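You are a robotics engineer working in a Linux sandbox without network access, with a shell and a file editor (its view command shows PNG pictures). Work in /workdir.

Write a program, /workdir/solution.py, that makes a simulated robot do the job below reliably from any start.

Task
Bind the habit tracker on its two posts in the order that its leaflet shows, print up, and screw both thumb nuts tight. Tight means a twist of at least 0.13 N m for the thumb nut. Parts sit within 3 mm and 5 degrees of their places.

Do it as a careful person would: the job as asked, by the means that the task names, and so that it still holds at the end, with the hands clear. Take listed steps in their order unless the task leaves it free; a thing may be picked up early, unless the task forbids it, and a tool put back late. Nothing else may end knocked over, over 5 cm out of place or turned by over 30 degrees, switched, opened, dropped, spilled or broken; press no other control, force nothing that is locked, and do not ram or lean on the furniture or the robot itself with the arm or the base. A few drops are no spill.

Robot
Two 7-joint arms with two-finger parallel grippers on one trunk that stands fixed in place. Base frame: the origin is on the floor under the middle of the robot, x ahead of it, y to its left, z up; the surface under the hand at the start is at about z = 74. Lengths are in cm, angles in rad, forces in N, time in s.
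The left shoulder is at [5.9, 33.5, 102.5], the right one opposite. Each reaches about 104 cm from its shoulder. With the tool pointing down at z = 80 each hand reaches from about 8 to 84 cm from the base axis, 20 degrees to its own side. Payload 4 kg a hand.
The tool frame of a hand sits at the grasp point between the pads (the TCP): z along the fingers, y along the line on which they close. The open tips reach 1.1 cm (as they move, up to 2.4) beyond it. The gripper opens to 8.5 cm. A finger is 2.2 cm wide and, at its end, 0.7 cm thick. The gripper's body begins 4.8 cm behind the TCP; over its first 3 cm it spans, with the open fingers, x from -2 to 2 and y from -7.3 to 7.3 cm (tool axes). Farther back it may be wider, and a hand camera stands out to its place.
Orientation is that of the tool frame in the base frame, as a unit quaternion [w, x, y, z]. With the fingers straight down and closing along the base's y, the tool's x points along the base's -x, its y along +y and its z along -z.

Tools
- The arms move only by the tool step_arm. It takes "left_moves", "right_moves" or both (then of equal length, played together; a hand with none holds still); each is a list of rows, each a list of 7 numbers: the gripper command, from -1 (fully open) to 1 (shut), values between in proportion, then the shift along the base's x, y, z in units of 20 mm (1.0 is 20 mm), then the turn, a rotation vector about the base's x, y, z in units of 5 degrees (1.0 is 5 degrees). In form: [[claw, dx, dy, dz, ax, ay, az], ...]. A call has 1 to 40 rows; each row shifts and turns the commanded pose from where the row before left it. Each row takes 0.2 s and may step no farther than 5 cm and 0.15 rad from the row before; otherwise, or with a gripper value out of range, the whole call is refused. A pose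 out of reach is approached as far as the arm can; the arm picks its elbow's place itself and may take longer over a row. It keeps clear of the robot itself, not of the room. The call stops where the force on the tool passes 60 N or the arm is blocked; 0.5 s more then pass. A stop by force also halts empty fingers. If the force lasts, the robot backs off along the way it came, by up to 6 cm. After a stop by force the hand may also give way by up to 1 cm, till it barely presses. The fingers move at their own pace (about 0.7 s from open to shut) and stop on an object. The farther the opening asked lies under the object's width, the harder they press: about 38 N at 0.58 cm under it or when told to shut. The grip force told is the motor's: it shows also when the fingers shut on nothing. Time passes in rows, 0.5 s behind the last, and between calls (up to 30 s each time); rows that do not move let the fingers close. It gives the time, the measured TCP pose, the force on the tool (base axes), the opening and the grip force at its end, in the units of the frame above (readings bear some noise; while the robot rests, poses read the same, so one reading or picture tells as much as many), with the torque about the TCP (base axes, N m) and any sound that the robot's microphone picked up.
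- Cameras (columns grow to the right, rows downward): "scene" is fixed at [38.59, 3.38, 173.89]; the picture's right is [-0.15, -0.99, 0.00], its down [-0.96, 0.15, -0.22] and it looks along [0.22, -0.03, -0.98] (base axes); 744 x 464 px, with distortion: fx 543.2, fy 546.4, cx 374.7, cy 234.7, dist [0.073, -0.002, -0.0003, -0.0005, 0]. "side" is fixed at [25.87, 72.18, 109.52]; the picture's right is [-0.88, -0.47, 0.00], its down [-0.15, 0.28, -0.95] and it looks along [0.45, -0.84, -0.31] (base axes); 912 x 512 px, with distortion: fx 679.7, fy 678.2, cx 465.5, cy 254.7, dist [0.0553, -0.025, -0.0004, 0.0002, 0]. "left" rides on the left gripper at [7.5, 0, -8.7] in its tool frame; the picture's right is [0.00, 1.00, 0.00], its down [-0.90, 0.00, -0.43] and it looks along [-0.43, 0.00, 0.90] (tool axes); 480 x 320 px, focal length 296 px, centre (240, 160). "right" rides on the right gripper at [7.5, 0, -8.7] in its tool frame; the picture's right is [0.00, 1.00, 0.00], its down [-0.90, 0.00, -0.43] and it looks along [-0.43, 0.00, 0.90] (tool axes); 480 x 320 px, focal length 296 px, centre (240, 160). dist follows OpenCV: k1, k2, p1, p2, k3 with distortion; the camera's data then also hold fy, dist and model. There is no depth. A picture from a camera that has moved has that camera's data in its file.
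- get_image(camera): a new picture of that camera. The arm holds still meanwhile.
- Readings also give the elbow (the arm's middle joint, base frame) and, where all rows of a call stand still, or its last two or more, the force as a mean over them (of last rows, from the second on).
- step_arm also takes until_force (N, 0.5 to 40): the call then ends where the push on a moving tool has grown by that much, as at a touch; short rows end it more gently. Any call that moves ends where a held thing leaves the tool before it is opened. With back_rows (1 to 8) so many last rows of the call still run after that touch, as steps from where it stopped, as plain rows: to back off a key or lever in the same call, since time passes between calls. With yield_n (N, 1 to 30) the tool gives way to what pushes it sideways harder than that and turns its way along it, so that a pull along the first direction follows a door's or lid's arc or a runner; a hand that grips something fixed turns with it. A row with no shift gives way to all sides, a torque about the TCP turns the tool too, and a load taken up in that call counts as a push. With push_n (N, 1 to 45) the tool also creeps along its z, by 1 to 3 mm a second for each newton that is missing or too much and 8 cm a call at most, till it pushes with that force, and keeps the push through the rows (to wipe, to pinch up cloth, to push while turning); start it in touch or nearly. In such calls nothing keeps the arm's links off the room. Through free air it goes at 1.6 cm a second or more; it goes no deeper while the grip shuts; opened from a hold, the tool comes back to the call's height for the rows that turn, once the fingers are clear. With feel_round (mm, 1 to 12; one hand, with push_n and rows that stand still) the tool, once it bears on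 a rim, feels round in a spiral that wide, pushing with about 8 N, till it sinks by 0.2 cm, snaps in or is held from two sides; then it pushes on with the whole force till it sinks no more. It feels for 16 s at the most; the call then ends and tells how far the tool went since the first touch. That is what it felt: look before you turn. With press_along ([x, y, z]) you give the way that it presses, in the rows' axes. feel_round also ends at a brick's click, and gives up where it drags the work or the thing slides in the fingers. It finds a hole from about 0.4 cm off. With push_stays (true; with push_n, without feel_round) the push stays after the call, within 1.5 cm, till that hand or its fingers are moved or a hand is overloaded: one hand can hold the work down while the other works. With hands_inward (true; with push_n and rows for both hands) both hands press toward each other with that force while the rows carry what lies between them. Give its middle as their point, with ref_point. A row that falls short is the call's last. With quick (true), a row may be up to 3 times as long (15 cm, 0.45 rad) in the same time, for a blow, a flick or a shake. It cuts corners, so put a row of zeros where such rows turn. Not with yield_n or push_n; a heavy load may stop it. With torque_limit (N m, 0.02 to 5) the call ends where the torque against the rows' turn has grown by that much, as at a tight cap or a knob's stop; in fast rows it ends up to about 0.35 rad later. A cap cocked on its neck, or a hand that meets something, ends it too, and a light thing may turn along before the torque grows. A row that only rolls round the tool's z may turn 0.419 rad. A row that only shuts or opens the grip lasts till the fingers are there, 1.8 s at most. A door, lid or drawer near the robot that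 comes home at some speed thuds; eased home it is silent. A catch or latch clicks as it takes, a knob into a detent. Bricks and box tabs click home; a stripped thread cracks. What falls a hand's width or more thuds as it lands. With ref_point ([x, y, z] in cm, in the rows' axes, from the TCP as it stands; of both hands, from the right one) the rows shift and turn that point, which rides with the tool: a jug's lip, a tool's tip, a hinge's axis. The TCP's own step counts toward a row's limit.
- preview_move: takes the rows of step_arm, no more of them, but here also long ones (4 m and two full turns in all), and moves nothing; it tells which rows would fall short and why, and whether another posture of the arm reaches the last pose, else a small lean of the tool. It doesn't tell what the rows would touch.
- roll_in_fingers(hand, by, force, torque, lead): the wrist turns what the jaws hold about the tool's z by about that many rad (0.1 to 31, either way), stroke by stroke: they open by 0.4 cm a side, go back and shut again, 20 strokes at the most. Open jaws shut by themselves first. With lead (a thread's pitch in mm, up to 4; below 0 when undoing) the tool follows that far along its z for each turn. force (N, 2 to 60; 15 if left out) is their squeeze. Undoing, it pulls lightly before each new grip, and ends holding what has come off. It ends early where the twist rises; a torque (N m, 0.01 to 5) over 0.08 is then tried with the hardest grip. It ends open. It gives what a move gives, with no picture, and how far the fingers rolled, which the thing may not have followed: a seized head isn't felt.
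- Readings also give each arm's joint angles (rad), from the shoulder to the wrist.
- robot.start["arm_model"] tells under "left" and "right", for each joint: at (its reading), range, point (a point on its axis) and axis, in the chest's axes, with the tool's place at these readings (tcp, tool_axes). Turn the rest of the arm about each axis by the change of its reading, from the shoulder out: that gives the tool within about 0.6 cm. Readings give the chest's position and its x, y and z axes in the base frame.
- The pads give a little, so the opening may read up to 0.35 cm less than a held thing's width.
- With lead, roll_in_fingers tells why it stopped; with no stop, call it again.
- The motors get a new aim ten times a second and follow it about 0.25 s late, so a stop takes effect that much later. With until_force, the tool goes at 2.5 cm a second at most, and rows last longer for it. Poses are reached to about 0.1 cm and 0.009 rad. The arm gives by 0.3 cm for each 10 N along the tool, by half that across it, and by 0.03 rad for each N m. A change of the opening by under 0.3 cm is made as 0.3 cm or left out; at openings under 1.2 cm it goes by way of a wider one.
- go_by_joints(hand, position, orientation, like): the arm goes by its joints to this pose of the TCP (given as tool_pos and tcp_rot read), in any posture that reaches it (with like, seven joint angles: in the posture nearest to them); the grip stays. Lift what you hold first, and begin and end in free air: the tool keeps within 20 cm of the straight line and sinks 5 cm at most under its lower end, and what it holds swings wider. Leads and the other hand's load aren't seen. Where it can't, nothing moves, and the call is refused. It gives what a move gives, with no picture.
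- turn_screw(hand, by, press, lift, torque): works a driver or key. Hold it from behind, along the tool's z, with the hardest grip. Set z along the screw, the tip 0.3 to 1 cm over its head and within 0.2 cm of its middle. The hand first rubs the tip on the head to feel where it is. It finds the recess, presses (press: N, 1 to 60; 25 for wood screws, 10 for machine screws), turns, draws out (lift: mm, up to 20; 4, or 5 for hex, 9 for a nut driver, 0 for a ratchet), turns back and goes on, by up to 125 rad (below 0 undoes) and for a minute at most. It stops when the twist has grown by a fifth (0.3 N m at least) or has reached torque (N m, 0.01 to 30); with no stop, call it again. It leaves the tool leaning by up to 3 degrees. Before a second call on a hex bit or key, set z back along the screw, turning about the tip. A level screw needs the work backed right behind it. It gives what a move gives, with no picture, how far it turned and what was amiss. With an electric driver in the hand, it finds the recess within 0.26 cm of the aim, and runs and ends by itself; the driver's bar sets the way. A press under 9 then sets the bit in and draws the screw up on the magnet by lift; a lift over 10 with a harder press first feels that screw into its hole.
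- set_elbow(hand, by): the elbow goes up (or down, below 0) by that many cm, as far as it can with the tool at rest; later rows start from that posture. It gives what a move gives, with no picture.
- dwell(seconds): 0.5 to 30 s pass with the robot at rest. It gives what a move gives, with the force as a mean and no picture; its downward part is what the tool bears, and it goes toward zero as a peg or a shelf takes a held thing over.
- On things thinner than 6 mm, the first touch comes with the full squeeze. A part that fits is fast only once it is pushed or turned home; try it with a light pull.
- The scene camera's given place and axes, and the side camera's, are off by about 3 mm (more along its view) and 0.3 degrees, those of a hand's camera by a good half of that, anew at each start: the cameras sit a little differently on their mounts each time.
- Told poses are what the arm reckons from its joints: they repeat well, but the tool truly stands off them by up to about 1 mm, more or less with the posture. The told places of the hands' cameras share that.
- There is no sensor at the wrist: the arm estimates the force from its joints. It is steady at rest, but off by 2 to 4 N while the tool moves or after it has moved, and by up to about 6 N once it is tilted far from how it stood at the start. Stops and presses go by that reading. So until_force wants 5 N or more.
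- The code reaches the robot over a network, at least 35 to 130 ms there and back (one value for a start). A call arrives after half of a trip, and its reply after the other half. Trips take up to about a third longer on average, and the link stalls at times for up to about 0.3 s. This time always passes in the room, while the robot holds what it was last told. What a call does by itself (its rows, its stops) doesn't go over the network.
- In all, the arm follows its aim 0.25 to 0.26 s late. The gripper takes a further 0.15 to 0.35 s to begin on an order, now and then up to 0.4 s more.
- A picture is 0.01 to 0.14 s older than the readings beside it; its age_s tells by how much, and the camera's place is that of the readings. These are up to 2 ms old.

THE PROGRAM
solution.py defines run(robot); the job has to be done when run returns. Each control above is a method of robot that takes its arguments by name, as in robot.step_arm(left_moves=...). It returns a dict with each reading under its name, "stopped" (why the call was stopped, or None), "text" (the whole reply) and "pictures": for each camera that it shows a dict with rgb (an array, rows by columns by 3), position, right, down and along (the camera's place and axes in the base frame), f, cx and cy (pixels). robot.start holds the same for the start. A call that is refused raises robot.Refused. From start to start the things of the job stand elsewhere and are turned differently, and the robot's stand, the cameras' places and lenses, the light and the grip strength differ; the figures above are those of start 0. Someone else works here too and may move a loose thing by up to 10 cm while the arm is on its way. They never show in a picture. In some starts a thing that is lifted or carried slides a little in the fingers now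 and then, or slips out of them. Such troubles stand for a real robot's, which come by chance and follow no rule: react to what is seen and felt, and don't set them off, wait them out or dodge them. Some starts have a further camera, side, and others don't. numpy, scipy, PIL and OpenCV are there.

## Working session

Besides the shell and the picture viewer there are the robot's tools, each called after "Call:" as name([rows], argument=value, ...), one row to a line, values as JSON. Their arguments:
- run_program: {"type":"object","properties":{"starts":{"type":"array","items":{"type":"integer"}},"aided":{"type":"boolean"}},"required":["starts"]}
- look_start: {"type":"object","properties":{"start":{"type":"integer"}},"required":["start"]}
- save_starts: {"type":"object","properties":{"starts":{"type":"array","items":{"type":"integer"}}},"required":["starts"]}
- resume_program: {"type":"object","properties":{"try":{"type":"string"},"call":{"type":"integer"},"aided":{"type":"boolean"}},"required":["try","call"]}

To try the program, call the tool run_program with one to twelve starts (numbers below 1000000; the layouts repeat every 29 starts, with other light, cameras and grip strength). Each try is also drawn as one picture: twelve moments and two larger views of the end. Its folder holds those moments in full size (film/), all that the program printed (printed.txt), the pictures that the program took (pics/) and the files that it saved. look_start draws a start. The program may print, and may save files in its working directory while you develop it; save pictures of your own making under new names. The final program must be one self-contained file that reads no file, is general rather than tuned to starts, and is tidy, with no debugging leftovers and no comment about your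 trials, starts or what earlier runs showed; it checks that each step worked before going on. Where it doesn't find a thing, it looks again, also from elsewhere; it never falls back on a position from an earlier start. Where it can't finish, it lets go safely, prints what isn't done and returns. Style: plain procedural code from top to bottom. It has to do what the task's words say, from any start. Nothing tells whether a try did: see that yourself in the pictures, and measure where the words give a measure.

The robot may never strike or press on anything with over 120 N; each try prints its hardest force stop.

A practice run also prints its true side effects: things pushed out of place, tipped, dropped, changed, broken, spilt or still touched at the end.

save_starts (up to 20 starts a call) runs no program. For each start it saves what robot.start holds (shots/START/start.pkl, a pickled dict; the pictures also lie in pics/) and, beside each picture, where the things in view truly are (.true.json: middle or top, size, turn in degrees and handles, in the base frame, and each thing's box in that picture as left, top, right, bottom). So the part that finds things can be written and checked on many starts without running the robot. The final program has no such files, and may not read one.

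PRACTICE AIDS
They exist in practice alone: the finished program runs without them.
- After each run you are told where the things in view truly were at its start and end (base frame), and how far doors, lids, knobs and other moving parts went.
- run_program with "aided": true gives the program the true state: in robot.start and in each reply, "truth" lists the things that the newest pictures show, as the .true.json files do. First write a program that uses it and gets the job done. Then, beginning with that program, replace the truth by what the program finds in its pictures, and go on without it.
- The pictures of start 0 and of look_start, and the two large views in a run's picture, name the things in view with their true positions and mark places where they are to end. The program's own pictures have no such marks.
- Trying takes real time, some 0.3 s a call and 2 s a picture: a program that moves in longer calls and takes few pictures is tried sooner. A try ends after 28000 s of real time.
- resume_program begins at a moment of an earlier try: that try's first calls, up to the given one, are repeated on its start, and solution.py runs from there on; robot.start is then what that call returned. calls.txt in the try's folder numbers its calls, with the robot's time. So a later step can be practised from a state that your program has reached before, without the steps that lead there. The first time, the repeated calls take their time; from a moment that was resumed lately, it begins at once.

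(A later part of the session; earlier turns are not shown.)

```bash
cd /workdir/dev && cat p2.py p3.py
```

```text
# ---------------------------------------------------------------- moving the arms

def pointing(towards, lean=0.0):
    """The tool's fingers down, turned about the vertical, then leaning about the line on which they close."""
    return turn(z=towards) @ turn(y=180 + lean)


def reported_pose(rig, hand):
    w, x, y, z = rig.now[hand + "_tcp_rot"]
    pose = shift(*(np.array(rig.now[hand + "_tool_pos"]) - rig.reading_error[hand]))
    pose[:3, :3] = Rotation.from_quat([x, y, z, w]).as_matrix()
    return pose


def roll_and_lean(pose, near):
    """A tool pose's turn about the vertical, within half a turn of `near`, and its lean as a rotation vector."""
    upright = pose @ turn(y=180)
    _, _, z, w = Rotation.from_matrix(upright[:3, :3]).as_quat()
    roll = near + (np.degrees(2 * np.arctan2(z, w)) - near + 180) % 360 - 180
    return np.r_[roll, Rotation.from_matrix((turn(z=-roll) @ upright)[:3, :3]).as_rotvec(degrees=True)]


def strain(rig, hand, *poses):
    """How near these poses come to the arm's limits: 0 when they are easy, infinite when out of reach."""
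    total = 0.0
    for pose in poses:
        span = np.linalg.norm(place(pose, [0, 0, -WRIST_LENGTH])[0] - rig.shoulder[hand])
        roll = SIDE[hand] * roll_and_lean(pose, 163 * SIDE[hand])[0]
        if not (30 < span < FULL_REACH and -1 < roll < 305):
            return np.inf
        total += max(span - EASY_REACH, 0) ** 2
    return total


def move(rig, hand, pose, pace=3.0, **options):
    """Go straight to a pose, by `pace` cm a row. Gives whether the tool got there."""
    start = rig.goal[hand]
    first = roll_and_lean(start, SIDE[hand] * (166 - np.degrees(rig.now[hand + "_joint angles"][6])))
    change = roll_and_lean(pose, SIDE[hand] * 163) - first
    way = pose[:3, 3] - start[:3, 3]
    count = int(np.ceil(max(np.linalg.norm(way) / pace, (abs(change[0]) + np.linalg.norm(change[1:])) / 8, 1)))
    turns = [turn(z=angles[0]) @ turn(*angles[1:]) for angles in first + np.outer(np.arange(count + 1) / count, change)]
    rows = [[rig.claw[hand], *(way / count / 2).tolist(),
             *(Rotation.from_matrix((after @ before.T)[:3, :3]).as_rotvec(degrees=True) / 5).tolist()]
            for before, after in zip(turns, turns[1:])]
    for index in range(0, count, 40):
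        rig.now = rig.robot.step_arm(**{hand + "_moves": rows[index:index + 40]}, **options)
        if rig.now["stopped"]:
            break
    reached = reported_pose(rig, hand)
    arrived = not rig.now["stopped"] and np.linalg.norm((reached - pose)[:3, 3]) < 0.6
    rig.goal[hand] = pose if arrived else reached
    return arrived


def feel_to(rig, hand, pose, pace=0.15):
    """Go slowly to a pose and stop at a touch. Gives whether the way was free."""
    return move(rig, hand, pose, pace, until_force=7)


def rise(rig, hand, by, pace=1.5):
    return move(rig, hand, shift(z=by) @ rig.goal[hand], pace)


def claw_for(gap):
    return float(np.clip(1 - 2 * gap / FULL_GAP, -1, 1))


def grip(rig, hand, gap):
    rig.claw[hand] = claw_for(gap)
    rig.now = rig.robot.step_arm(**{hand + "_moves": [[rig.claw[hand], 0, 0, 0, 0, 0, 0]]})
    return rig.now[hand + "_finger_gap"]


def holds(rig, hand, width):
    return abs(rig.now[hand + "_finger_gap"] - width + 0.1) < 0.4 and rig.now[hand + "_grasp_force"] > 5


def travel(rig, hand, pose):
    """Go to a pose by way of a height at which the fingers and their load clear the posts."""
    ceiling = rig.board + POST_HEIGHT + 4.0
    if rig.goal[hand][2, 3] < ceiling - 0.3 and not rise(rig, hand, ceiling - rig.goal[hand][2, 3]):
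        return False
    if not move(rig, hand, shift(z=max(ceiling - pose[2, 3], 0)) @ pose):
        return False
    return pose[2, 3] >= ceiling or move(rig, hand, pose, 0.5, until_force=10)


def raise_elbow(rig, hand):
    """A high elbow stays inside the shoulder's line, away from whatever stands beside the robot."""
    if SIDE[hand] * (rig.now[hand + "_elbow"][1] - rig.shoulder[hand][1]) > -2:
        rig.now = rig.robot.set_elbow(hand=hand, by=8)
        rig.goal[hand] = reported_pose(rig, hand)


def park(rig, hand):
    """Draw a hand back, out of the other's way and of the scene camera's sight."""
    rest = shift(34, 27 * SIDE[hand] + 6, TABLE_GUESS + 21) @ pointing(90 * SIDE[hand])
    if np.linalg.norm((rig.goal[hand] - rest)[:3, 3]) > 2 and not (travel(rig, hand, rest) or travel(rig, hand, rest)):
        raise RuntimeError(f"the {hand} arm can't draw back")


def take_turn(rig, hand):
    for other in SIDE:
        if other != hand:
            park(rig, other)


def room(rig, pose, gap):
    """The least distance of the hand from the stack, the leaflet and the board."""
    tip = tip_reach(gap)
    pads = lattice([-1.1, 1.1], [-gap / 2 - 0.7, gap / 2 + 0.7], [tip, tip - 1])
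    body = np.r_[lattice([-1.0, 1.0], [-gap / 2 - 1.7, -gap / 2, gap / 2, gap / 2 + 1.7], [tip - 1.8, tip - 2.8]),
                 lattice([-1.8, 0, 1.8], np.linspace(-1, 1, 7) * (gap / 2 + 3.0), tip - 3.8),
                 lattice([-2, 0, 2], np.linspace(-7.3, 7.3, 9), [-4.8, -7.8]),
                 lattice([-4.5, 0, 4.5], [-4.5, 0, 4.5], [-9, -13, -18, -24, -31]),
                 lattice([5.5, 7.5, 9.5], [-2.3, 0, 2.3], [-7, -11])]
    points = place(pose, np.r_[body, pads])
    least = points[:len(body), 2].min() - rig.board - 0.3
    boxes = []
    if BACK in rig.seen:
        stack = rig.seen[BACK]
        boxes.append((stack, [-3.0, -8.4, -2], [3.0, 7.5, rig.stacked]))
        boxes += [(shift(*top), [-0.9, -0.9, -POST_HEIGHT], [0.9, 0.9, 0.8]) for top in post_tips(stack)]
    if rig.leaflet is not None:
        boxes.append((rig.leaflet, [-1, -LEAFLET_WIDTH / 2, -20], [LEAFLET_HEIGHT, LEAFLET_WIDTH / 2, 0.3]))
    for frame, low, high in boxes:
        local = place(np.linalg.inv(frame), points)
        beyond = np.maximum(np.array(low) - local, local - high)
        least = min(least, (np.linalg.norm(np.maximum(beyond, 0), axis=1) + np.minimum(beyond.max(1), 0)).min())
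    return least


def clutter(view, middle, pose, gap):
    """How much of the ground under the fingers differs from the ground round a middle (0 to 1)."""
    around = project(view, middle + np.concatenate([circle([0, 0, 0], r, 30)[:, :3] for r in (2.5, 4, 5.5)]))[None]
    grounds = sample(view.maps["vivid"], around)[visible(view, around)]
    ground = np.percentile(grounds, 30) if len(grounds) else 0.0
    aside = gap / 2 + np.array([0, 0.3, 0.6, 0.9])
    feet = place(pose, lattice(np.linspace(-1.3, 1.3, 9), np.r_[-aside, aside], tip_reach(gap)))
    pixels = project(view, feet)[None]
    return np.where(visible(view, pixels), ramp(abs(sample(view.maps["vivid"], pixels) - ground), 0.1, 0.2), 0.1).mean()


# ---------------------------------------------------------------- looking

def look(rig, camera):
    """A new view, with the fingers and the leaflet's pictures left out."""
    view = make_view(rig.robot.get_image(camera=camera)["pictures"][camera], rig.gain.get(camera))
    if camera in SIDE:
        view.tool = rig.goal[camera] = tool_of(view)
        rig.reading_error[camera] = np.array(rig.now[camera + "_tool_pos"]) - view.tool[:3, 3]
        view.position = view.position - view.tool[:3, :3] @ rig.camera_error.get(camera, np.zeros(3))
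        hide_fingers(view, view.tool, rig.now[camera + "_finger_gap"])
    if rig.leaflet is not None:
        sheet = place(rig.leaflet, lattice(np.linspace(0, LEAFLET_HEIGHT, 12), np.linspace(-1, 1, 12) * LEAFLET_WIDTH / 2))
        sheet = sheet[(sheet - view.position) @ view.axes[2] > 3]
        if len(sheet):
            hide(view, sheet)
    return view


def look_at(rig, target, distance, hands=tuple(SIDE), towards=90.0, aside=0.0):
    """Bring a hand camera over a target and look. Gives the hand and the view, or two Nones.

    With `aside`, the hand stands that far toward its -y, and has room for a look from as far toward its +y.
    """
    offset = np.array(CAMERA_PLACE) + [-0.27 * distance, 0, 0.96 * distance]
    options = []
    for hand in hands:
        for roll in np.arange(0, 360, 22.5):
            for lean in (0, 15, 30, 45):
                middle = shift(*target) @ pointing(SIDE[hand] * (towards + roll), lean) @ shift(*-offset)
                poses = [middle @ shift(y=y) for y in sorted({-aside, aside})]
                cost = strain(rig, hand, *poses) + lean / 5 + min(roll, 360 - roll) / 8 - 0.2 * SIDE[hand] * target[1]
                options.append((cost, hand, poses))
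    for cost, hand, poses in sorted(options, key=lambda option: option[0]):
        if np.isfinite(cost) and min(room(rig, pose, FULL_GAP) for pose in poses) > 1.5:
            take_turn(rig, hand)
            if rig.claw[hand] > -1:
                rise(rig, hand, 2.0)
                grip(rig, hand, FULL_GAP)
            return (hand, look(rig, hand)) if travel(rig, hand, poses[0]) else (None, None)
    return None, None


def overviews(rig):
    """Views of the whole table, one after the other: from the fixed cameras, then from the hands."""
    for hand in SIDE:
        park(rig, hand)
    for camera in ("scene", "side"):
        if camera in rig.robot.start["pictures"]:
            yield look(rig, camera)
    middle = rig.seen[BACK][:3, 3] if BACK in rig.seen else np.array([60.0, 0.0, rig.board])
    for y in (0, -22, -42, 22, 42):
        for x in (-12, 8):
            _, view = look_at(rig, middle + [x, y, 0], 34)
            if view is not None:
                yield view


# ---------------------------------------------------------------- getting to know the workplace

def survey(rig):
    """Note roughly where the sheets lie, as far as the first overview that shows the back cover has them."""
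    for view in overviews(rig):
        found = {}
        for name in sorted(SHEETS, key=lambda name: (name == SPINE, name == BACK)):
            pose, score = spot_sheet(view, name, np.array([65.0, 0.0, rig.board + 0.8]), 48)
            if score > 0.55:
                found[name] = pose
                hide(view, place(pose, outline(-SHEETS[name].width / 2, SHEETS[name].width / 2)[:, :3]))
        if BACK in found and inspect_back(rig, found.pop(BACK)):
            rig.seen.update({name: facing_like(pose, rig.seen[BACK]) for name, pose in found.items()})
            return
    raise RuntimeError("the back cover with its posts was not found")


def facing_like(pose, other):
    """The pose, or the same turned end for end, whichever is nearer to the other's heading."""
    return pose if pose[:3, 0] @ other[:3, 0] > 0 else pose @ turn(z=180)


def calibrate(rig, hand, view):
    """Learn a hand camera's colour cast from the board and its true place from its own fingertips."""
    view.hidden[:] = 0
    error, share = camera_error(view, view.tool, rig.now[hand + "_finger_gap"])
    if share > 0.75:
        rig.gain[hand], rig.camera_error[hand] = view.gain, error
    return share > 0.75


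def inspect_back(rig, guess):
    """Measure the back cover with each hand, held as it will be over the posts. Gives whether that worked."""
    guess = facing_like(guess, np.eye(4))
    for hand in SIDE:
        for distance in (22, 25, 28):
            if hand not in rig.camera_error:
                _, view = look_at(rig, guess[:3, 3], distance, [hand], 90 + SIDE[hand] * heading(guess))
                if view is not None:
                    calibrate(rig, hand, view)
        if hand not in rig.camera_error:
            return False
        poses = []
        for height in (10.0, 6.5, 5.8):
            holds_over = [levelled(facing_like(guess, np.eye(4))) @ shift(z=height) @ grip_pose(FRONT, hand, lean)
                          for lean in (0, 15, 25)]
            over = min(holds_over, key=lambda pose: strain(rig, hand, pose) + tilt(pose @ turn(y=180)) / 4)
            take_turn(rig, hand)
            if not travel(rig, hand, over):
                return False
            view = look(rig, hand)
            guess, share = measure_sheet(view, BACK, levelled(guess), (0.8, 0.8, 0.8, 0, 0, 3))
            if share < 0.6:
                return False
            poses.append(guess)
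        guess = max((guess, guess @ turn(z=180)), key=lambda pose: sum(measure_post(view, top)[1] for top in post_tips(pose)))
        rig.back[hand] = (facing_like(poses[-2], guess) + guess) / 2
    rig.seen[BACK] = guess
    rig.board = np.mean([back[2, 3] for back in rig.back.values()]) - SHEETS[BACK].thickness
    return True


def learn_order(rig):
    """Find the leaflet behind the board, from above anything that stands there, and read its steps."""
    stack, table = rig.seen[BACK][:3, 3], rig.board - BOARD_HEIGHT
    for hand, facing, back_off, pitch in (("left", 0, 10, 42), ("left", 0, 16, 46), ("right", 0, 10, 42),
                                          ("left", 30, 10, 42), ("right", -30, 10, 42),
                                          ("left", 60, 10, 42), ("right", -60, 10, 42)):
        frame = shift(stack[0], stack[1] + 4 * SIDE[hand], table) @ turn(z=facing)
        take_turn(rig, hand)
        if not (travel(rig, hand, frame @ shift(-back_off - 8, 0, 34) @ pointing(0, -15))
                and move(rig, hand, frame @ shift(-back_off, 0, 40) @ pointing(0, -pitch))):
            continue
        view = look(rig, hand)
        leaflet, score = spot_leaflet(view, place(frame, [22, 0, 0])[0], facing)
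        order = read_leaflet(view, leaflet) if score > 0.7 else None
        move(rig, hand, frame @ shift(-back_off - 8, 0, 26) @ pointing(45 * SIDE[hand]))
        if order:
            rig.leaflet = leaflet
            return order
    raise RuntimeError("the leaflet could not be read")


# ---------------------------------------------------------------- stacking the sheets

def grip_pose(name, hand, lean, along=0.4):
    """The tool's pose in a sheet's frame when the pads hold its long edges; `along` goes toward the camera."""
    depth = SHEETS[name].thickness + GRIP_DEPTH - PAD_WIDTH / 2 * np.sin(np.radians(abs(lean)))
    return (shift(0, -SIDE[hand] * along, -depth) @ pointing(90 * SIDE[hand], lean)
            @ shift(z=-tip_reach(SHEETS[name].width)))


def seat(rig, hand, name, height):
    """The pose of a sheet on the posts with its underside this high over the back cover."""
    sheet = SHEETS[name]
    return rig.back[hand] @ shift(SHEETS[BACK].holes - sheet.holes, 0, height + sheet.thickness)


def is_stacked(rig, hand, name, pose):
    wanted = seat(rig, hand, name, rig.stacked)
    off = place(pose, hole_places(name)) - place(wanted, hole_places(name))
    return np.linalg.norm(off[:, :2], axis=1).max() < 0.4 and abs(off[:, 2]).max() < 0.5


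def plan_sheet(rig, name, pose, view=None, tried=()):
    """The best hand and grip for taking a sheet from this pose to the posts."""
    options = []
    for hand in SIDE:
        for lean in (0, 15, 25, -15):
            for along in (0.4, 1.3, -0.6, 2.4, -1.4, 3.6) if view else (0.4,):
                hold = grip_pose(name, hand, lean, along)
                tool = pose @ hold
                cost = strain(rig, hand, tool, shift(z=6) @ tool, seat(rig, hand, name, POST_HEIGHT + 1.5) @ hold) / 2
                if np.isfinite(cost):
                    cost += abs(lean) / 4 + abs(along - 0.4) - 0.3 * SIDE[hand] * (pose - rig.seen[BACK])[1, 3]
                    cost += 2 * sum(np.allclose(hold, earlier) for earlier in tried)
                    if view:
                        gap = SHEETS[name].width + 0.8
                        cost += 15 * clutter(view, pose[:3, 3], tool, gap) + 15 * max(0.5 - room(rig, tool, gap), 0)
                    options.append((cost, hand, hold))
    return min(options, key=lambda option: option[0])[1:] if options else (None, None)


def inspect_sheet(rig, name, guess):
    """Look for a sheet from above a guess. Gives the hand that looked, its view and the pose, or three Nones."""
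    for distance, quarter in ((25, 0), (30, 90)):
        hand, _ = plan_sheet(rig, name, levelled(guess))
        hands = [hand] if hand else list(SIDE)
        hand, view = look_at(rig, guess[:3, 3], distance, hands, 90 + SIDE[hands[0]] * heading(guess) + quarter)
        if view is None:
            continue
        fits = []
        for height in (guess[2, 3], rig.board + 1.0, rig.board + 3.0, rig.board + 5.0):
            rough, score = spot_sheet(view, name, np.r_[guess[:2, 3], height], 12)
            if score > 0.3:
                rough = rough if "block" in name or name == FRONT else facing_like(rough, guess)
                for start in (rough, rough @ turn(z=180)) if "tab" in name else (rough,):
                    pose, share = measure_sheet(view, name, start, LYING)
                    if colour_score(view, sheet_terms(name, 0.4), pose[None])[0] > 0.45:
                        fits.append((share + hole_contrast(view, name, pose) / 4, share, pose))
                    if share > 0.88 and hole_contrast(view, name, pose) > 0.2:
                        break
            if fits and max(fit[1] for fit in fits) > 0.88:
                break
        if fits:
            _, share, pose = max(fits, key=lambda fit: fit[0])
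            if share > 0.62:
                return hand, view, facing_like(pose, rig.seen[BACK]) if name == SPINE else pose
            guess = pose
    return None, None, None


def find_sheet(rig, name):
    """A close view of a sheet: where it was last seen, or else wherever an overview shows it."""
    if name in rig.seen:
        hand, view, pose = inspect_sheet(rig, name, rig.seen[name])
        if pose is not None:
            return hand, view, pose
    for overview in overviews(rig):
        guess, score = spot_sheet(overview, name, np.r_[rig.seen[BACK][:2, 3], rig.board + 1.0], 48)
        if score > 0.45:
            hand, view, pose = inspect_sheet(rig, name, facing_like(guess, rig.seen[BACK]))
            if pose is not None:
                return hand, view, pose
    raise RuntimeError(f"the {name} was not found")


def settled(pose):
    return levelled(pose) if tilt(pose) < 3 else pose


def pick_sheet(rig, name, pose, hand, hold):
    """Take a sheet by its long edges, after a last look from just above it. Gives whether it is held."""
    width = SHEETS[name].width
    take_turn(rig, hand)
    if not travel(rig, hand, shift(z=4) @ settled(pose) @ hold):
        return False
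    fresh, share = measure_sheet(look(rig, hand), name, pose, LYING)
    if share < 0.55 or np.linalg.norm((fresh - pose)[:3, 3]) > 1.5:
        return False
    rig.seen[name] = fresh
    tool = settled(fresh) @ hold
    grip(rig, hand, width + 0.9)
    if not feel_to(rig, hand, tool @ shift(z=-1.5), 0.5):
        return False
    if not feel_to(rig, hand, tool):
        short = between(rig.goal[hand], tool)[2, 3]
        if short > GRIP_DEPTH + SHEETS[name].thickness:
            return False
        move(rig, hand, rig.goal[hand] @ shift(z=-0.25))
    grip(rig, hand, width - 0.8)
    rig.load = (hand, width)
    return holds(rig, hand, width)


def measure_hold(rig, hand, name, hold):
    """The tool's pose in the held sheet's frame as the hand camera shows it, or None if the sheet is gone."""
    if not holds(rig, hand, SHEETS[name].width):
        return None
    view = look(rig, hand)
    pose, share = measure_sheet(view, name, view.tool @ np.linalg.inv(hold), HELD)
    return between(pose, view.tool) if share > 0.55 else hold


def thread_sheet(rig, hand, name, hold):
    """Carry a held sheet over the posts and lower it onto them. Gives whether it is on both."""
    over = seat(rig, hand, name, POST_HEIGHT + 1.6)
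    if not rise(rig, hand, max((over @ hold - rig.goal[hand])[2, 3], 2.0)):
        return False
    for x, y, twist in ((0, 0, 0), (0, 0, 0), (0, 0, 0), (0.13, 0, 0), (-0.13, 0, 0), (0, 0.13, 0), (0, -0.13, 0),
                        (0, 0, 1.3), (0, 0, -1.3)):
        hold = measure_hold(rig, hand, name, hold)
        if hold is None or not move(rig, hand, over @ hold):
            return False
        earlier, hold = hold, measure_hold(rig, hand, name, hold)
        if hold is None:
            return False
        if np.linalg.norm((hold - earlier)[:3, 3]) > 0.5:
            continue
        aim = shift(x, y) @ turn(z=twist) @ hold
        if not feel_to(rig, hand, seat(rig, hand, name, POST_HEIGHT + 0.4) @ aim, 0.5):
            rise(rig, hand, 1.0)
            continue
        if feel_to(rig, hand, seat(rig, hand, name, POST_HEIGHT - 0.7) @ aim, 0.1):
            tips = place(aim, lattice([-1.1, 1.1], 0, tip_reach(SHEETS[name].width)))
            below = max(-tips[:, 2].min() - SHEETS[name].thickness, 0.0)
            feel_to(rig, hand, seat(rig, hand, name, min(rig.stacked + below + 0.25, POST_HEIGHT - 0.7)) @ aim, 0.35)
            return True
        if not holds(rig, hand, SHEETS[name].width):
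            return False
        rise(rig, hand, 1.5)
    return False


def let_go(rig):
    """Open the hand that has a load, after lowering it till it touches, and lift the hand clear."""
    if rig.load is not None:
        hand, width = rig.load
        if holds(rig, hand, width):
            feel_to(rig, hand, shift(z=rig.board - BOARD_HEIGHT - rig.goal[hand][2, 3]) @ rig.goal[hand], 0.3)
            rise(rig, hand, 0.2)
        release(rig)


def release(rig):
    hand, width = rig.load
    grip(rig, hand, width + 1.0)
    rig.load = None
    rise(rig, hand, max(rig.board + POST_HEIGHT + 4.2 - rig.goal[hand][2, 3], 1.5))
    grip(rig, hand, FULL_GAP)


def stack_sheet(rig, name):
    tried = []
    for _ in range(10):
        hand, view, pose = find_sheet(rig, name)
        rig.seen[name] = pose
        if is_stacked(rig, hand, name, pose):
            break
        hand, hold = plan_sheet(rig, name, settled(pose), view, tried)
        if hand is None:
            raise RuntimeError(f"the {name} lies out of reach")
        tried.append(hold)
        picked = pick_sheet(rig, name, pose, hand, hold)
        if picked and thread_sheet(rig, hand, name, hold):
            release(rig)
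            rig.seen[name], share = measure_sheet(look(rig, hand), name, seat(rig, hand, name, rig.stacked), HELD)
            if share > 0.6 and is_stacked(rig, hand, name, rig.seen[name]):
                break
        elif picked:
            if holds(rig, hand, SHEETS[name].width):
                travel(rig, hand, shift(z=5) @ levelled(pose) @ hold)
            under = levelled(rig.goal[hand] @ np.linalg.inv(hold))
            rig.seen[name] = shift(z=rig.board + 1.0 - under[2, 3]) @ under
        let_go(rig)
    else:
        raise RuntimeError(f"the {name} would not go onto the posts")
    rig.stacked += SHEETS[name].thickness
```

```bash
cd /workdir/dev && cat p3b.py p4.py hooks.py
```

```text
# ---------------------------------------------------------------- the thumb nuts

def nut_grip(towards, lean):
    """The tool's pose in an upright nut's frame when the pads hold it, clear of what it stands on."""
    slope = np.sin(np.radians(lean))
    above = 0.3 + (PAD_WIDTH / 2 - slope) * slope
    return shift(z=above - NUT_HEIGHT / 2) @ pointing(towards, lean) @ shift(slope, 0, -tip_reach(2 * NUT_RADIUS))


def inspect_nut(rig, guess):
    """Measure a nut near a guess from two sides. Gives the last view and the nut's pose, or two Nones."""
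    hand, first = look_at(rig, guess, 19, aside=3.5)
    rough = None if first is None else measure_nut(first, guess, 3.0)
    if rough is None:
        return None, None
    move(rig, hand, rig.goal[hand] @ shift(y=7.0))
    second = look(rig, hand)
    pose = measure_nut(second, rough[:3, 3], 1.6)
    if pose is None:
        return None, None
    pose[:3, 3], miss = meeting_point([first, second], [rough[:3, 3], pose[:3, 3]])
    return (second, pose) if miss < 0.25 and pose[2, 3] > rig.board - BOARD_HEIGHT else (None, None)


def nut_guesses(rig):
    """Places where a loose nut may lie: where it was last, then whatever the overviews show."""
    if NUT in rig.seen:
        yield rig.seen.pop(NUT)[:3, 3]
    back = rig.seen[BACK]
    top = place(back, [0, 0, rig.stacked + NUT_HEIGHT / 2])[0]
    for view in overviews(rig):
        on_stack = spot_nuts(view, top, 8)[:2]
        hide(view, place(back, lattice([-3.0, 3.0], [-8.5, 7.6], [0, POST_HEIGHT + 0.2])))
        yield from spot_nuts(view, np.r_[back[:2, 3], rig.board + 0.3], 50)[:5]
        yield from on_stack


def find_nut(rig):
    """A close view of a loose nut, and its pose."""
    empty = []
    for guess in nut_guesses(rig):
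        if sum(np.linalg.norm(guess - earlier) < 2 for earlier in empty) < 2:
            view, pose = inspect_nut(rig, guess)
            if pose is not None and np.linalg.norm((post_tips(rig.seen[BACK]) - pose[:3, 3])[:, :2], axis=1).min() > 0.8:
                rig.seen[NUT] = pose
                return view, pose
            empty.append(guess)
    raise RuntimeError("no loose thumb nut was found")


def post_sight(hold):
    """Where a nut has to be, from a post's tip, for the camera to look past it and nearly straight down on the tip."""
    camera = place(hold, CAMERA_PLACE)[0, :2]
    ahead = hold[:2, 0] / np.linalg.norm(hold[:2, 0])
    return shift(*-max(camera @ ahead - 2.5, 2.5) * ahead, NUT_HEIGHT + 1.2)


def plan_delivery(rig, hand, post, lean):
    """The cost of bringing a nut to a post with this lean of the hand, and the best heading for it."""
    tip = shift(*post_tips(rig.back[hand])[post])
    options = []
    for towards in SIDE[hand] * np.arange(60, 300, 15):
        hold = nut_grip(towards, lean)
        poses = tip @ hold, shift(y=SIDE_STEP[post]) @ tip @ hold, tip @ post_sight(hold) @ hold
        options.append((strain(rig, hand, *poses) / 2 + abs(abs(towards) - 180) / 40, towards))
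    return min(options)


def pick_cost(rig, hand, tool, view, pose, tried):
    """How awkward it is to take a nut with the tool in this pose."""
    cost = strain(rig, hand, tool, shift(z=6) @ tool) / 2
    if np.isfinite(cost):
        cost += 25 * clutter(view, pose[:3, 3] - [0, 0, NUT_HEIGHT / 2], tool, NUT_GAP)
        cost += 25 * max(0.6 - room(rig, tool, NUT_GAP), 0) - 0.1 * SIDE[hand] * (pose - rig.seen[BACK])[1, 3]
        cost += abs(SIDE[hand] * roll_and_lean(tool, 163 * SIDE[hand])[0] - 150) / 100
        cost += 2 * sum(abs(tool - earlier)[:3, :3].max() < 0.3 for earlier in tried)
    return cost


def plan_nut(rig, post, view, pose, tried):
    """The best hand, its pose at an upright nut, and its hold of that nut at the post."""
    options = []
    for hand in SIDE:
        for lean in (0, 15, 25, 35):
            cost, towards = plan_delivery(rig, hand, post, lean)
            for tool in (shift(*pose[:3, 3]) @ nut_grip(angle, lean) for angle in range(0, 360, 15)):
                total = cost + lean / 8 + pick_cost(rig, hand, tool, view, pose, tried)
                options.append((total, hand, tool, nut_grip(towards, lean)))
    cost, *plan = min(options, key=lambda option: option[0])
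    if not np.isfinite(cost):
        raise RuntimeError("a thumb nut lies out of reach")
    return plan


def pick_nut(rig, hand, pose, tool):
    """Take a nut, after a last look from above it, and lift it. Gives whether it is held."""
    take_turn(rig, hand)
    if not travel(rig, hand, shift(z=6.2) @ tool):
        return False
    grip(rig, hand, NUT_GAP)
    rig.load = (hand, 2 * NUT_RADIUS)
    view = look(rig, hand)
    fresh = measure_nut(view, pose[:3, 3], 0.8)
    if fresh is None:
        return False
    sight = fresh[:3, 3] - view.position
    off = view.position + sight * (pose[2, 3] - view.position[2]) / sight[2] - pose[:3, 3]
    tool = shift(*off) @ tool
    if not feel_to(rig, hand, shift(z=1.5) @ tool, 0.5):
        return False
    if not feel_to(rig, hand, tool):
        if (rig.goal[hand] - tool)[2, 3] > 0.3:
            return False
        rise(rig, hand, 0.2)
    grip(rig, hand, 0.0)
    return holds(rig, hand, 2 * NUT_RADIUS) and rise(rig, hand, 2.0) and holds(rig, hand, 2 * NUT_RADIUS)


def set_down(rig, hand, tool):
    """Carry the hand's load to over this pose and let it go there."""
    if holds(rig, hand, rig.load[1]):
        travel(rig, hand, shift(z=1.5) @ tool)
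    let_go(rig)


def free_spot(rig):
    """A bare place on the board, in one of the lanes beside the stack."""
    for spot in place(rig.seen[BACK], lattice([-8, -14, -2], [-13, 13], -SHEETS[BACK].thickness)):
        _, view = look_at(rig, spot, 22)
        if view is not None and len(spot_nuts(view, spot, 3.6)) == 0:
            return spot
    raise RuntimeError("there is no free place for standing a thumb nut up")


def stand_up(rig, view, pose, tried):
    """Take a nut that lies on its side, tip it most of the way up and set it down, so that it falls on its face."""
    spot = free_spot(rig) + [0, 0, NUT_RADIUS]
    axis = np.degrees(np.arctan2(pose[1, 2], pose[0, 2]))
    options = []
    for hand in SIDE:
        for lean, tipped in ((-30, 35), (30, -35), (-15, 47), (0, 60)):
            rests = [shift(*spot) @ pointing(angle, tipped) @ shift(z=-tip_reach(2 * NUT_RADIUS)) for angle in range(0, 360, 30)]
            cost, rest = min(((strain(rig, hand, rest) + 25 * max(1.0 - room(rig, rest, NUT_GAP), 0)
                               + abs(SIDE[hand] * roll_and_lean(rest, 163 * SIDE[hand])[0] - 150) / 30
                               + place(rest, [0, 0, -10])[0, 0] / 2 - spot[0] / 2, rest) for rest in rests), key=lambda option: option[0])
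            for towards in (axis, axis + 180):
                for roll in (0, -15, 15, -28, 28):
                    tool = shift(*pose[:3, 3]) @ turn(z=towards) @ turn(x=roll) @ pointing(0, lean)
                    pads = place(tool, lattice([-1.1, 1.1], [-1.6, 1.6]))
                    depth = (NUT_RADIUS - 0.2 + pads[:, 2].min() - pose[2, 3]) / -tool[2, 2]
                    tool = tool @ shift(z=max(depth, 0.0) - tip_reach(2 * NUT_RADIUS))
                    total = cost + abs(tipped) / 10 + abs(roll) / 4 + 30 * max(-depth, 0)
                    options.append((total + pick_cost(rig, hand, tool, view, pose, tried), hand, tool, rest))
    cost, hand, tool, rest = min(options, key=lambda option: option[0])
    if not np.isfinite(cost):
        raise RuntimeError("a thumb nut lies on its side out of reach")
    tried.append(tool)
    if pick_nut(rig, hand, pose, tool):
        rig.seen[NUT] = shift(*spot)
        if travel(rig, hand, shift(z=7) @ rest):
            set_down(rig, hand, rest)
    let_go(rig)


def measure_nut_hold(rig, hand, hold, spot):
    """Press the held nut flat on a spot of the spine bar, which squares it in the pads and tells its height.

    Gives the tool's pose in the nut's frame, or None.
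    """
    standing = shift(*spot) @ shift(z=NUT_HEIGHT / 2)
    if not (move(rig, hand, shift(z=2.2) @ standing @ hold) and feel_to(rig, hand, shift(z=0.7) @ standing @ hold, 0.5)):
        return None
    if feel_to(rig, hand, shift(z=-1.0) @ standing @ hold, 0.08) or not holds(rig, hand, 2 * NUT_RADIUS):
        return None
    view = look(rig, hand)
    x, y, _ = (view.tool @ np.linalg.inv(hold))[:3, 3]
    pose, clearness = measure_upright_nut(view, np.array([x, y, standing[2, 3]]), 0.7)
    return between(pose, view.tool) if clearness > 0.35 else None


def lower_nut(rig, hand, on_tip):
    """Lower the held nut from just over a post till it bears. Gives how far it went below the post's tip."""
    move(rig, hand, shift(z=0.7) @ on_tip, 1.0)
    look(rig, hand)
    feel_to(rig, hand, shift(z=0.25) @ on_tip)
    for _ in range(2):
        move(rig, hand, shift(z=-THREAD_START - 0.8) @ on_tip, 0.06, until_force=5.5)
        sunk = (on_tip - reported_pose(rig, hand))[2, 3]
        if sunk > THREAD_START - 0.15:
            break
    return sunk


def seat_nut(rig, hand, post, hold):
    """Carry the held nut to a post and set it on the thread. Gives the post's tip if it sits there, else None."""
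    tip = post_tips(rig.back[hand])[post]
    for aim in ((0, 0), (0, 0), (0.15, 0), (-0.15, 0), (0, 0.15), (0, -0.15), (0.3, 0), (-0.3, 0)):
        if not (travel(rig, hand, shift(*tip) @ post_sight(hold) @ hold) and holds(rig, hand, 2 * NUT_RADIUS)):
            return None
        tip, clearness = measure_post(look(rig, hand), tip)
        hold = measure_nut_hold(rig, hand, hold, tip + [0, SIDE_STEP[post], -TIP_OVER_SPINE])
        if hold is None or not rise(rig, hand, TIP_OVER_SPINE + 0.7):
            return None
        sunk = lower_nut(rig, hand, shift(*tip) @ shift(*hold[:2, :2] @ aim, NUT_HEIGHT / 2) @ hold)
        if -0.2 < sunk - THREAD_START < 0.35 and holds(rig, hand, 2 * NUT_RADIUS):
            return tip
        rise(rig, hand, 1.0, 0.3)
    return None


def nut_on_post(rig, hand, guess):
    """The middle of a nut on a post, seen from opposite sides as the hand turns over it, or None."""
    views, places = [], []
    for towards in 180 * SIDE[hand] + np.array([-90, 90]):
        if not travel(rig, hand, shift(*guess) @ shift(z=2.3) @ nut_grip(towards, 0)):
            return None
        views.append(look(rig, hand))
        pose, clearness = measure_upright_nut(views[-1], guess, 0.9)
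        places.append(pose[:3, 3])
        if clearness < 0.35:
            return None
    middle, miss = meeting_point(views, places)
    return middle if miss < 0.15 and abs(middle[2] - guess[2]) < 1.0 else None


def tighten(rig, post, tip):
    """Screw down the nut that sits on the post with this tip till it is tight. Gives False if none is there."""
    hand = min(SIDE, key=lambda hand: np.linalg.norm(tip - rig.shoulder[hand]))
    take_turn(rig, hand)
    hold = nut_grip(180 * SIDE[hand] + 90, 0)
    start = post_tips(rig.back[hand])[post][2] - THREAD_START + NUT_HEIGHT / 2
    end = start + THREAD_START - TIP_OVER_SPINE
    middle, twisted = np.r_[tip[:2], start], False
    for torque in (TORQUE, TORQUE, TORQUE, LEAST_TORQUE, LEAST_TORQUE, None):
        seen = nut_on_post(rig, hand, middle)
        if seen is not None:
            middle = seen
            if twisted and seen[2] < end + 0.35:
                return True
        if torque is None:
            break
        tool = shift(*middle[:2], np.clip(middle[2], end + 0.1, start + 0.1)) @ hold
        grip(rig, hand, NUT_GAP)
        if travel(rig, hand, shift(z=2.3) @ tool) and feel_to(rig, hand, shift(z=1.2) @ tool) and feel_to(rig, hand, tool):
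            grip(rig, hand, 2 * NUT_RADIUS - 0.4)
            if not holds(rig, hand, 2 * NUT_RADIUS):
                rig.load = (hand, 2 * NUT_RADIUS)
                release(rig)
                return False
            twisted = roll_down(rig, hand, torque, end + hold[2, 3] - 0.2)
            middle[2] = end
        rise(rig, hand, 2.3)
    raise RuntimeError("a thumb nut would not come tight")


def roll_down(rig, hand, torque, lowest):
    """Roll the nut between the fingers down its thread, the tool no lower than given. Gives whether it took the torque."""
    for _ in range(3):
        rig.now = rig.robot.roll_in_fingers(hand=hand, by=31, force=20, torque=torque, lead=THREAD_PITCH_MM)
        rig.goal[hand] = reported_pose(rig, hand)
        if rig.now["stopped"] or rig.goal[hand][2, 3] < lowest:
            break
    rig.claw[hand] = claw_for(NUT_GAP)
    return "torque asked for" in (rig.now["stopped"] or "")


def fasten_nut(rig, post):
    tried = []
    for _ in range(10):
        view, pose = find_nut(rig)
        if tilt(pose) > 45:
            stand_up(rig, view, pose, tried)
            continue
        hand, tool, hold = plan_nut(rig, post, view, pose, tried)
        tried.append(tool)
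        if not pick_nut(rig, hand, pose, tool):
            let_go(rig)
            continue
        tip = seat_nut(rig, hand, post, hold)
        if tip is None:
            set_down(rig, hand, tool)
            continue
        del rig.seen[NUT]
        release(rig)
        if tighten(rig, post, tip):
            return
    raise RuntimeError("a thumb nut would not go onto its post")


# ---------------------------------------------------------------- the job

def run(robot):
    start = robot.start
    chest, axes = np.array(start["chest position"]), np.array(start["chest axes"])
    rig = SimpleNamespace(
        robot=robot, now=start, goal={}, claw={hand: -1.0 for hand in SIDE}, load=None,
        shoulder={hand: chest + start["arm_model"][hand]["point"][1] @ axes for hand in SIDE},
        reading_error={hand: np.zeros(3) for hand in SIDE}, camera_error={}, gain={},
        board=TABLE_GUESS + BOARD_HEIGHT, leaflet=None, back={}, seen={}, stacked=0.0)
    to_do = ["stack the sheets", "tighten the first thumb nut", "tighten the second thumb nut"]
    try:
        for hand in SIDE:
            rig.goal[hand] = reported_pose(rig, hand)
            raise_elbow(rig, hand)
        survey(rig)
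        order = learn_order(rig)
        to_do[:1] = [f"stack the {name}" for name in order]
        for name in order:
            stack_sheet(rig, name)
            to_do.pop(0)
        for post in (0, 1):
            fasten_nut(rig, post)
            to_do.pop(0)
        print("The habit tracker is bound and both thumb nuts are tight.")
    except (RuntimeError, robot.Refused) as trouble:
        print(f"Stopped: {trouble}. Not done: {', '.join(to_do)}.")
    try:
        let_go(rig)
        for hand in SIDE:
            park(rig, hand)
    except (RuntimeError, robot.Refused) as trouble:
        print(f"The hands could not be drawn back: {trouble}.")


# ======== practice-only logging
import sys as _sys, pickle as _pickle, traceback as _tb
_S = SimpleNamespace(n=0, rig=None, truth=None, calls=0)
def _p(T): return '(%.2f %.2f %.2f h%.1f t%.1f)' % (*T[:3, 3], heading(T), min(tilt(T), 180 - tilt(T)))
def _f(x):
    if isinstance(x, np.ndarray) and x.shape == (4, 4): return _p(x)
    if isinstance(x, np.ndarray): return str(np.round(x, 2).tolist())[:90]
    if isinstance(x, (float, np.floating)): return '%.2f' % x
    if isinstance(x, (tuple, list)): return '[' + ' '.join(_f(y) for y in x[:10]) + ']'
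    if isinstance(x, SimpleNamespace): return '_'
    return str(x)
def _log(*a): print('%6.1f c%d' % (_S.rig.now['time_s'] if _S.rig else 0, _S.calls), *a, file=_S.file)
def _wrap(name, before=False):
    if name not in globals(): return
    fn = globals()[name]
    def g(*a, **k):
        if a and isinstance(a[0], SimpleNamespace) and hasattr(a[0], 'robot'): _S.rig = a[0]
        if before: _log('>>', name, *[_f(x) for x in a[1:]])
        r = fn(*a, **k)
        if name == 'move':
            h = a[1]; now = a[0].now
            if not r: _log('!! move', h, 'to', _p(a[2]), 'at', _p(a[0].goal[h]), (now['stopped'] or '').replace('stopped in ', '').replace('the force on the tool changed by as much as was asked','TOUCH').split('; the commanded')[0], now[h + '_force'], 'gap', now[h + '_finger_gap'], 'elbow', now[h + '_elbow'])
            if now['right_elbow'][1] < -32.5 and h == 'right': _log('elbow', now['right_elbow'])
            return r
        _log('  ', name, *([] if before else [_f(x) for x in a[1:3]]), '->', _f(r))
        return r
    globals()[name] = g
for _n in ('stack_sheet', 'fasten_nut', 'pick_sheet', 'thread_sheet', 'inspect_sheet', 'inspect_back', 'learn_order', 'inspect_nut', 'pick_nut', 'seat_nut', 'tighten', 'stand_up', 'shove_sheet'): _wrap(_n, True)
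for _n in ("move", 'measure_sheet', 'camera_error', 'spot_leaflet', 'spot_sheet', 'plan_sheet', 'is_stacked', 'measure_post', 'plan_nut', 'nut_on_post', 'measure_nut_hold', 'grip', 'raise_elbow', 'meeting_point', 'lower_nut', 'measure_upright_nut', 'measure_lying_nut'): _wrap(_n)
_look = look
def look(rig, camera):
    v = _look(rig, camera); _S.n += 1
    _pickle.dump(dict(rgb=v.rgb.astype(np.uint8), truth=_S.truth, view={k: x for k, x in vars(v).items() if k not in ('rgb', 'maps', 'hidden')}, hidden=np.packbits(v.hidden), cam=camera,
                      now={k: x for k, x in rig.now.items() if k not in ('pictures', 'truth')}, state={k: x for k, x in vars(rig).items() if k not in ('robot', 'now')}), open('v%03d_%s.pkl' % (_S.n, camera), 'wb'))
    _log('   look', _S.n, camera, _p(v.tool) if camera in SIDE else '', [(x['centre'], x['tilt']) for x in _S.truth or [] if 'nut' in x['name']] if rig.stacked > 3.7 else '')
    return v
class _R:
    def __init__(s, r): s._r = r
    def __getattr__(s, n):
        x = getattr(s._r, n)
        if n in ('start', 'Refused') or not callable(x): return x
        def g(*a, **k):
            _S.calls += 1
            r = x(*a, **k)
            if n == 'get_image': _S.truth = r.get('truth')
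            if n == 'roll_in_fingers' or 'feel_round' in k or 'torque_limit' in k: _log('  ', n, {a: b for a, b in k.items() if 'moves' not in a}, r['stopped'], r.get('fingers rolled'), r.get('strokes'), r[k.get('hand', 'right') + '_tool_pos'], r[k.get('hand', 'right') + '_force'])
            elif any(w in r.get('text', '') for w in ('thud', 'crack', 'click')): _log('!! sound', [l for l in r['text'].split('\n') if any(w in l for w in ('thud', 'crack', 'click'))])
            return r
        return g
_run = run
def run(robot):
    _S.file = open('log.txt', 'w', buffering=1)
    try: globals().get('_test', _run)(_R(robot))
    except Exception: _tb.print_exc(file=_S.file); print('EXCEPTION', _tb.format_exc()[-600:])
    _log('end')
```

```bash
cd /workdir/dev && sed -n 316,326p p1.py && cat sm.py vs.py t6.py mkstate.py && ls /workdir /workdir/runs | head -80 && python sm.py 016 | cut -c1-220 | head -90
```

```text
    sights = [(point - view.position) / np.linalg.norm(point - view.position) for view, point in zip(views, points)]
    across = [np.eye(3) - np.outer(sight, sight) for sight in sights]
    middle = np.linalg.lstsq(sum(across), sum(flat @ point for flat, point in zip(across, points)), rcond=None)[0]
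    return middle, max(np.linalg.norm(flat @ (middle - point)) for flat, point in zip(across, points))


def camera_error(view, tool, gap):
    """How far the open pads seem to stand off their place, in tool axes, and how well they fit."""
    edges = []
    for inner, out in ((gap / 2, 1), (-gap / 2, -1)):
        edges += [line([0.55, inner, 1.1], [-0.55, inner, 1.1], 10), line([-1.1, inner, 0.5], [-1.1, inner, -2.3], 14),
# summary of runs: sm.py RUN
import sys,glob,re
for d in sorted(sum([glob.glob(f'/workdir/runs/{p}*/log.txt') for p in sys.argv[1:]],[])):
    L=open(d).read().split('\n'); t='\n'.join(L); out=[]
    c=lambda p: len(re.findall(p,t))
    print(d.split('/')[-2], L[-2][:12], '|', open(d.replace('log.txt','printed.txt')).read().strip()[:150].replace('\n',' '))
    print('   picks %d/%d thread %d/%d inspNone %d | nuts: insp %d/%d pick %d/%d stand %d sunk %s onpost None %d rolls %s | left %d elbow %d sound %d'%(
      c('pick_sheet -> True'),c('>> pick_sheet'),c('thread_sheet -> True'),c('>> thread_sheet'),c(r'inspect_sheet -> \[None'),
      c(r'inspect_nut -> \[_'),c('>> inspect_nut'),c('pick_nut -> True'),c('>> pick_nut'),c('>> stand_up'),' '.join(re.findall(r'lower_nut .* -> (\S+)',t)),c('nut_on_post .* -> None'),
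      ' '.join(('%.0f'%float(m[1])+('T' if 'torque asked' in m[0] else '' if m[0].strip()=='None' else '?')) for m in re.findall(r"roll_in_fingers \{.*\} (.*) (\S+) \d+ \[.*\] \[",t)),c('left the tool'),c(r'c\d+ elbow'),c('!! sound')))
# usage: vs.py RUN COLS SCALE N[:x,y,z,halfpx] ...
import sys,pickle,glob,cv2,numpy as np
from types import SimpleNamespace
import core
def load(run,n):
    f=glob.glob(f'/workdir/runs/{run}*/v{int(n):03d}_*.pkl')[0]; return loadf(f)
def loadf(f):
    r=pickle.load(open(f,'rb'))
    v=SimpleNamespace(**r['view']); v.rgb=r['rgb'].astype(np.float32); v.maps=core.colour_maps(v.rgb,v.gain)
    v.hidden=np.unpackbits(r['hidden'])[:v.rgb.shape[0]*v.rgb.shape[1]].reshape(v.rgb.shape[:2]).copy(); r['v']=v; r['f']=f
    return r
def mont(ims,cols):
    while len(ims)%cols: ims.append(ims[0]*0)
    cv2.imwrite('/workdir/dev/m.png',np.vstack([np.hstack(ims[i:i+cols]) for i in range(0,len(ims),cols)]))
def crop(v,p,half,size,im=None):
    u=core.project(v,np.array(p,float)); k=size/(2*half)
    M=np.array([[k,0,size/2-k*u[0]],[0,k,size/2-k*u[1]]])
    return cv2.warpAffine((v.rgb if im is None else im).astype(np.uint8)[...,::-1],M,(size,size),flags=cv2.INTER_CUBIC),M
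if __name__=='__main__':
    run=sys.argv[1]; cols=int(sys.argv[2]); sc=float(sys.argv[3]); ims=[]
    for a in sys.argv[4:]:
        n,*c=a.split(':'); rr=run
        if '/' in n: rr,n=n.split('/')
        r=load(rr,n)
        if c:
            c=list(map(float,c[0].split(','))); im=np.zeros((int(320*sc),int(480*sc),3),np.uint8); im[:,:int(320*sc)]=crop(r['v'],c[:3],c[3],int(320*sc))[0]
            if all(':' in x for x in sys.argv[4:]): im=im[:,:int(320*sc)].copy()
        else: im=cv2.resize(r['rgb'][...,::-1],(int(480*sc),int(320*sc)),interpolation=cv2.INTER_AREA if sc<1 else cv2.INTER_CUBIC)
        cv2.putText(im,n,(5,18),0,0.55,(0,0,255),2); ims.append(im)
    mont(ims,cols)
import sys,glob,time
from vs import *; from core import *
rows=[];ims=[]
for f in sorted(sum([glob.glob(f'/workdir/runs/{p}*/v*_[lr]*.pkl') for p in sys.argv[1:]],[])):
    r=loadf(f); v=r['v']
    for x in r['truth'] or []:
        if 'nut' not in x['name'] or x['tilt']>8: continue
        c=np.array(x['centre']); d=np.linalg.norm(c-v.position); u=project(v,c+[0,0,.6])
        if d>24 or not(15<u[0]<465 and 15<u[1]<305) or v.hidden[int(u[1]),int(u[0])]: continue
        t=time.time(); p,s=measure_upright_nut(v,c+[.2,-.2,0],1.5); m=p[:3,3]; t=time.time()-t
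        ang=np.degrees(np.arccos((v.position-c)[2]/d)); e=(p[:3,3]-c)[:2]
        kind='post' if 79.2<c[2]<80.5 and r['state']['load'] is None else 'ground' if c[2]<76 else 'hand'
        rows.append((kind,s,np.linalg.norm(e),np.linalg.norm(m-p[:3,3]),ang))
        im,M=crop(v,c+[0,0,.6],1.6*296/d,120)
        for q in project(v,place(p,np.r_[circle([0,0,.6],.32,10),circle([0,0,.6],.9,16)][:,:3])): cv2.circle(im,tuple(np.round(M@np.r_[q,1]).astype(int).tolist()),1,(255,0,0),-1)
        cv2.putText(im,'%s %.2f'%(f.split('/')[-1][1:4],s),(2,12),0,.42,(0,0,255),1); ims.append((s-2*(np.linalg.norm(e)>.25),im))
for k in ('ground','post','hand'):
    a=np.array([r[1:] for r in rows if r[0]==k])
    if len(a): print(k,len(a),'score pct',np.percentile(a[:,0],[0,5,25,50]).round(2),'err',np.percentile(a[:,1],[50,95,100]).round(2),'refine',np.percentile(a[:,2],[50,95]).round(3))
print(t); ims.sort(key=lambda x:x[0]); mont([x[1] for x in ims[:36]],12)
# usage: mkstate.py RUN [N]  -> prints python source that rebuilds the rig from a saved look
import sys,glob,pickle,base64
fs=sorted(glob.glob(f'/workdir/runs/{sys.argv[1]}/v*.pkl'))
f=fs[-1] if len(sys.argv)<3 else [x for x in fs if f'v{int(sys.argv[2]):03d}' in x][0]
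st=pickle.load(open(f,'rb'))['state']
print('import base64\n_STATE=_pickle.loads(base64.b64decode(%r))'%base64.b64encode(pickle.dumps(st)))
print('''
def _rig(robot):
    rig = SimpleNamespace(**_STATE); rig.robot = robot; rig.now = robot.start; _S.rig = rig
    for hand in SIDE:
        rig.goal[hand] = reported_pose(rig, hand)
        rig.claw[hand] = float(np.clip(1 - 2 * rig.now[hand + "_finger_gap"] / FULL_GAP, -1, 1))
    return rig
def _nuts():
    t = _S.truth['things'] if isinstance(_S.truth, dict) else _S.truth
    return [(x['centre'], x['yaw'], x['tilt']) for x in t if 'nut' in x['name']]
''')
/workdir:
dev
pics
runs
shots
solution.py
start0

/workdir/runs:
003_start0
004_start0
005_start0
006_start0
007_start0
007_start4
008_start0
009_start0
010_start0
011_start1
011_start12
011_start2
011_start25
011_start26
011_start9
012_start0
013_start0
014_start0
015_start0
016_start1
016_start13
016_start16
016_start2
016_start25
016_start4
016_start1  911.1 c383  | The habit tracker is bound and both thumb nuts are tight.
   picks 10/13 thread 10/10 inspNone 1 | nuts: insp 2/4 pick 2/2 stand 0 sunk 0.47 0.48 onpost None 0 rolls 17 16 6T 17 16 4T | left 0 elbow 16 sound 0
016_start13  991.8 c404  | The habit tracker is bound and both thumb nuts are tight.
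   picks 10/14 thread 10/10 inspNone 0 | nuts: insp 2/4 pick 2/2 stand 0 sunk 0.41 0.49 onpost None 1 rolls 17 16 6T 0T 17 16 4T | left 0 elbow 12 sound 0
016_start16 1353.3 c623  | The habit tracker is bound and both thumb nuts are tight.
   picks 10/15 thread 10/10 inspNone 1 | nuts: insp 14/50 pick 2/8 stand 6 sunk 0.47 0.49 onpost None 0 rolls 17 16 5T 17 16 5T | left 0 elbow 43 sound 0
016_start2 1028.6 c447  | The habit tracker is bound and both thumb nuts are tight.
   picks 10/10 thread 10/10 inspNone 0 | nuts: insp 8/22 pick 2/7 stand 5 sunk 0.43 0.54 onpost None 1 rolls 17 16 5T 17 16 5T 0T | left 0 elbow 32 sound 0
016_start25 1248.3 c651  | Stopped: a thumb nut would not go onto its post. Not done: tighten the second thumb nut. The hands could not be drawn back: the right arm can't draw b
   picks 10/14 thread 10/10 inspNone 0 | nuts: insp 14/59 pick 2/12 stand 11 sunk 0.43 onpost None 0 rolls 17 16 5T | left 0 elbow 48 sound 0
016_start4  989.4 c429  | The habit tracker is bound and both thumb nuts are tight.
   picks 10/16 thread 10/10 inspNone 0 | nuts: insp 2/8 pick 2/2 stand 0 sunk 0.42 0.50 onpost None 0 rolls 17 16 5T 17 16 4T | left 0 elbow 2 sound 0
```

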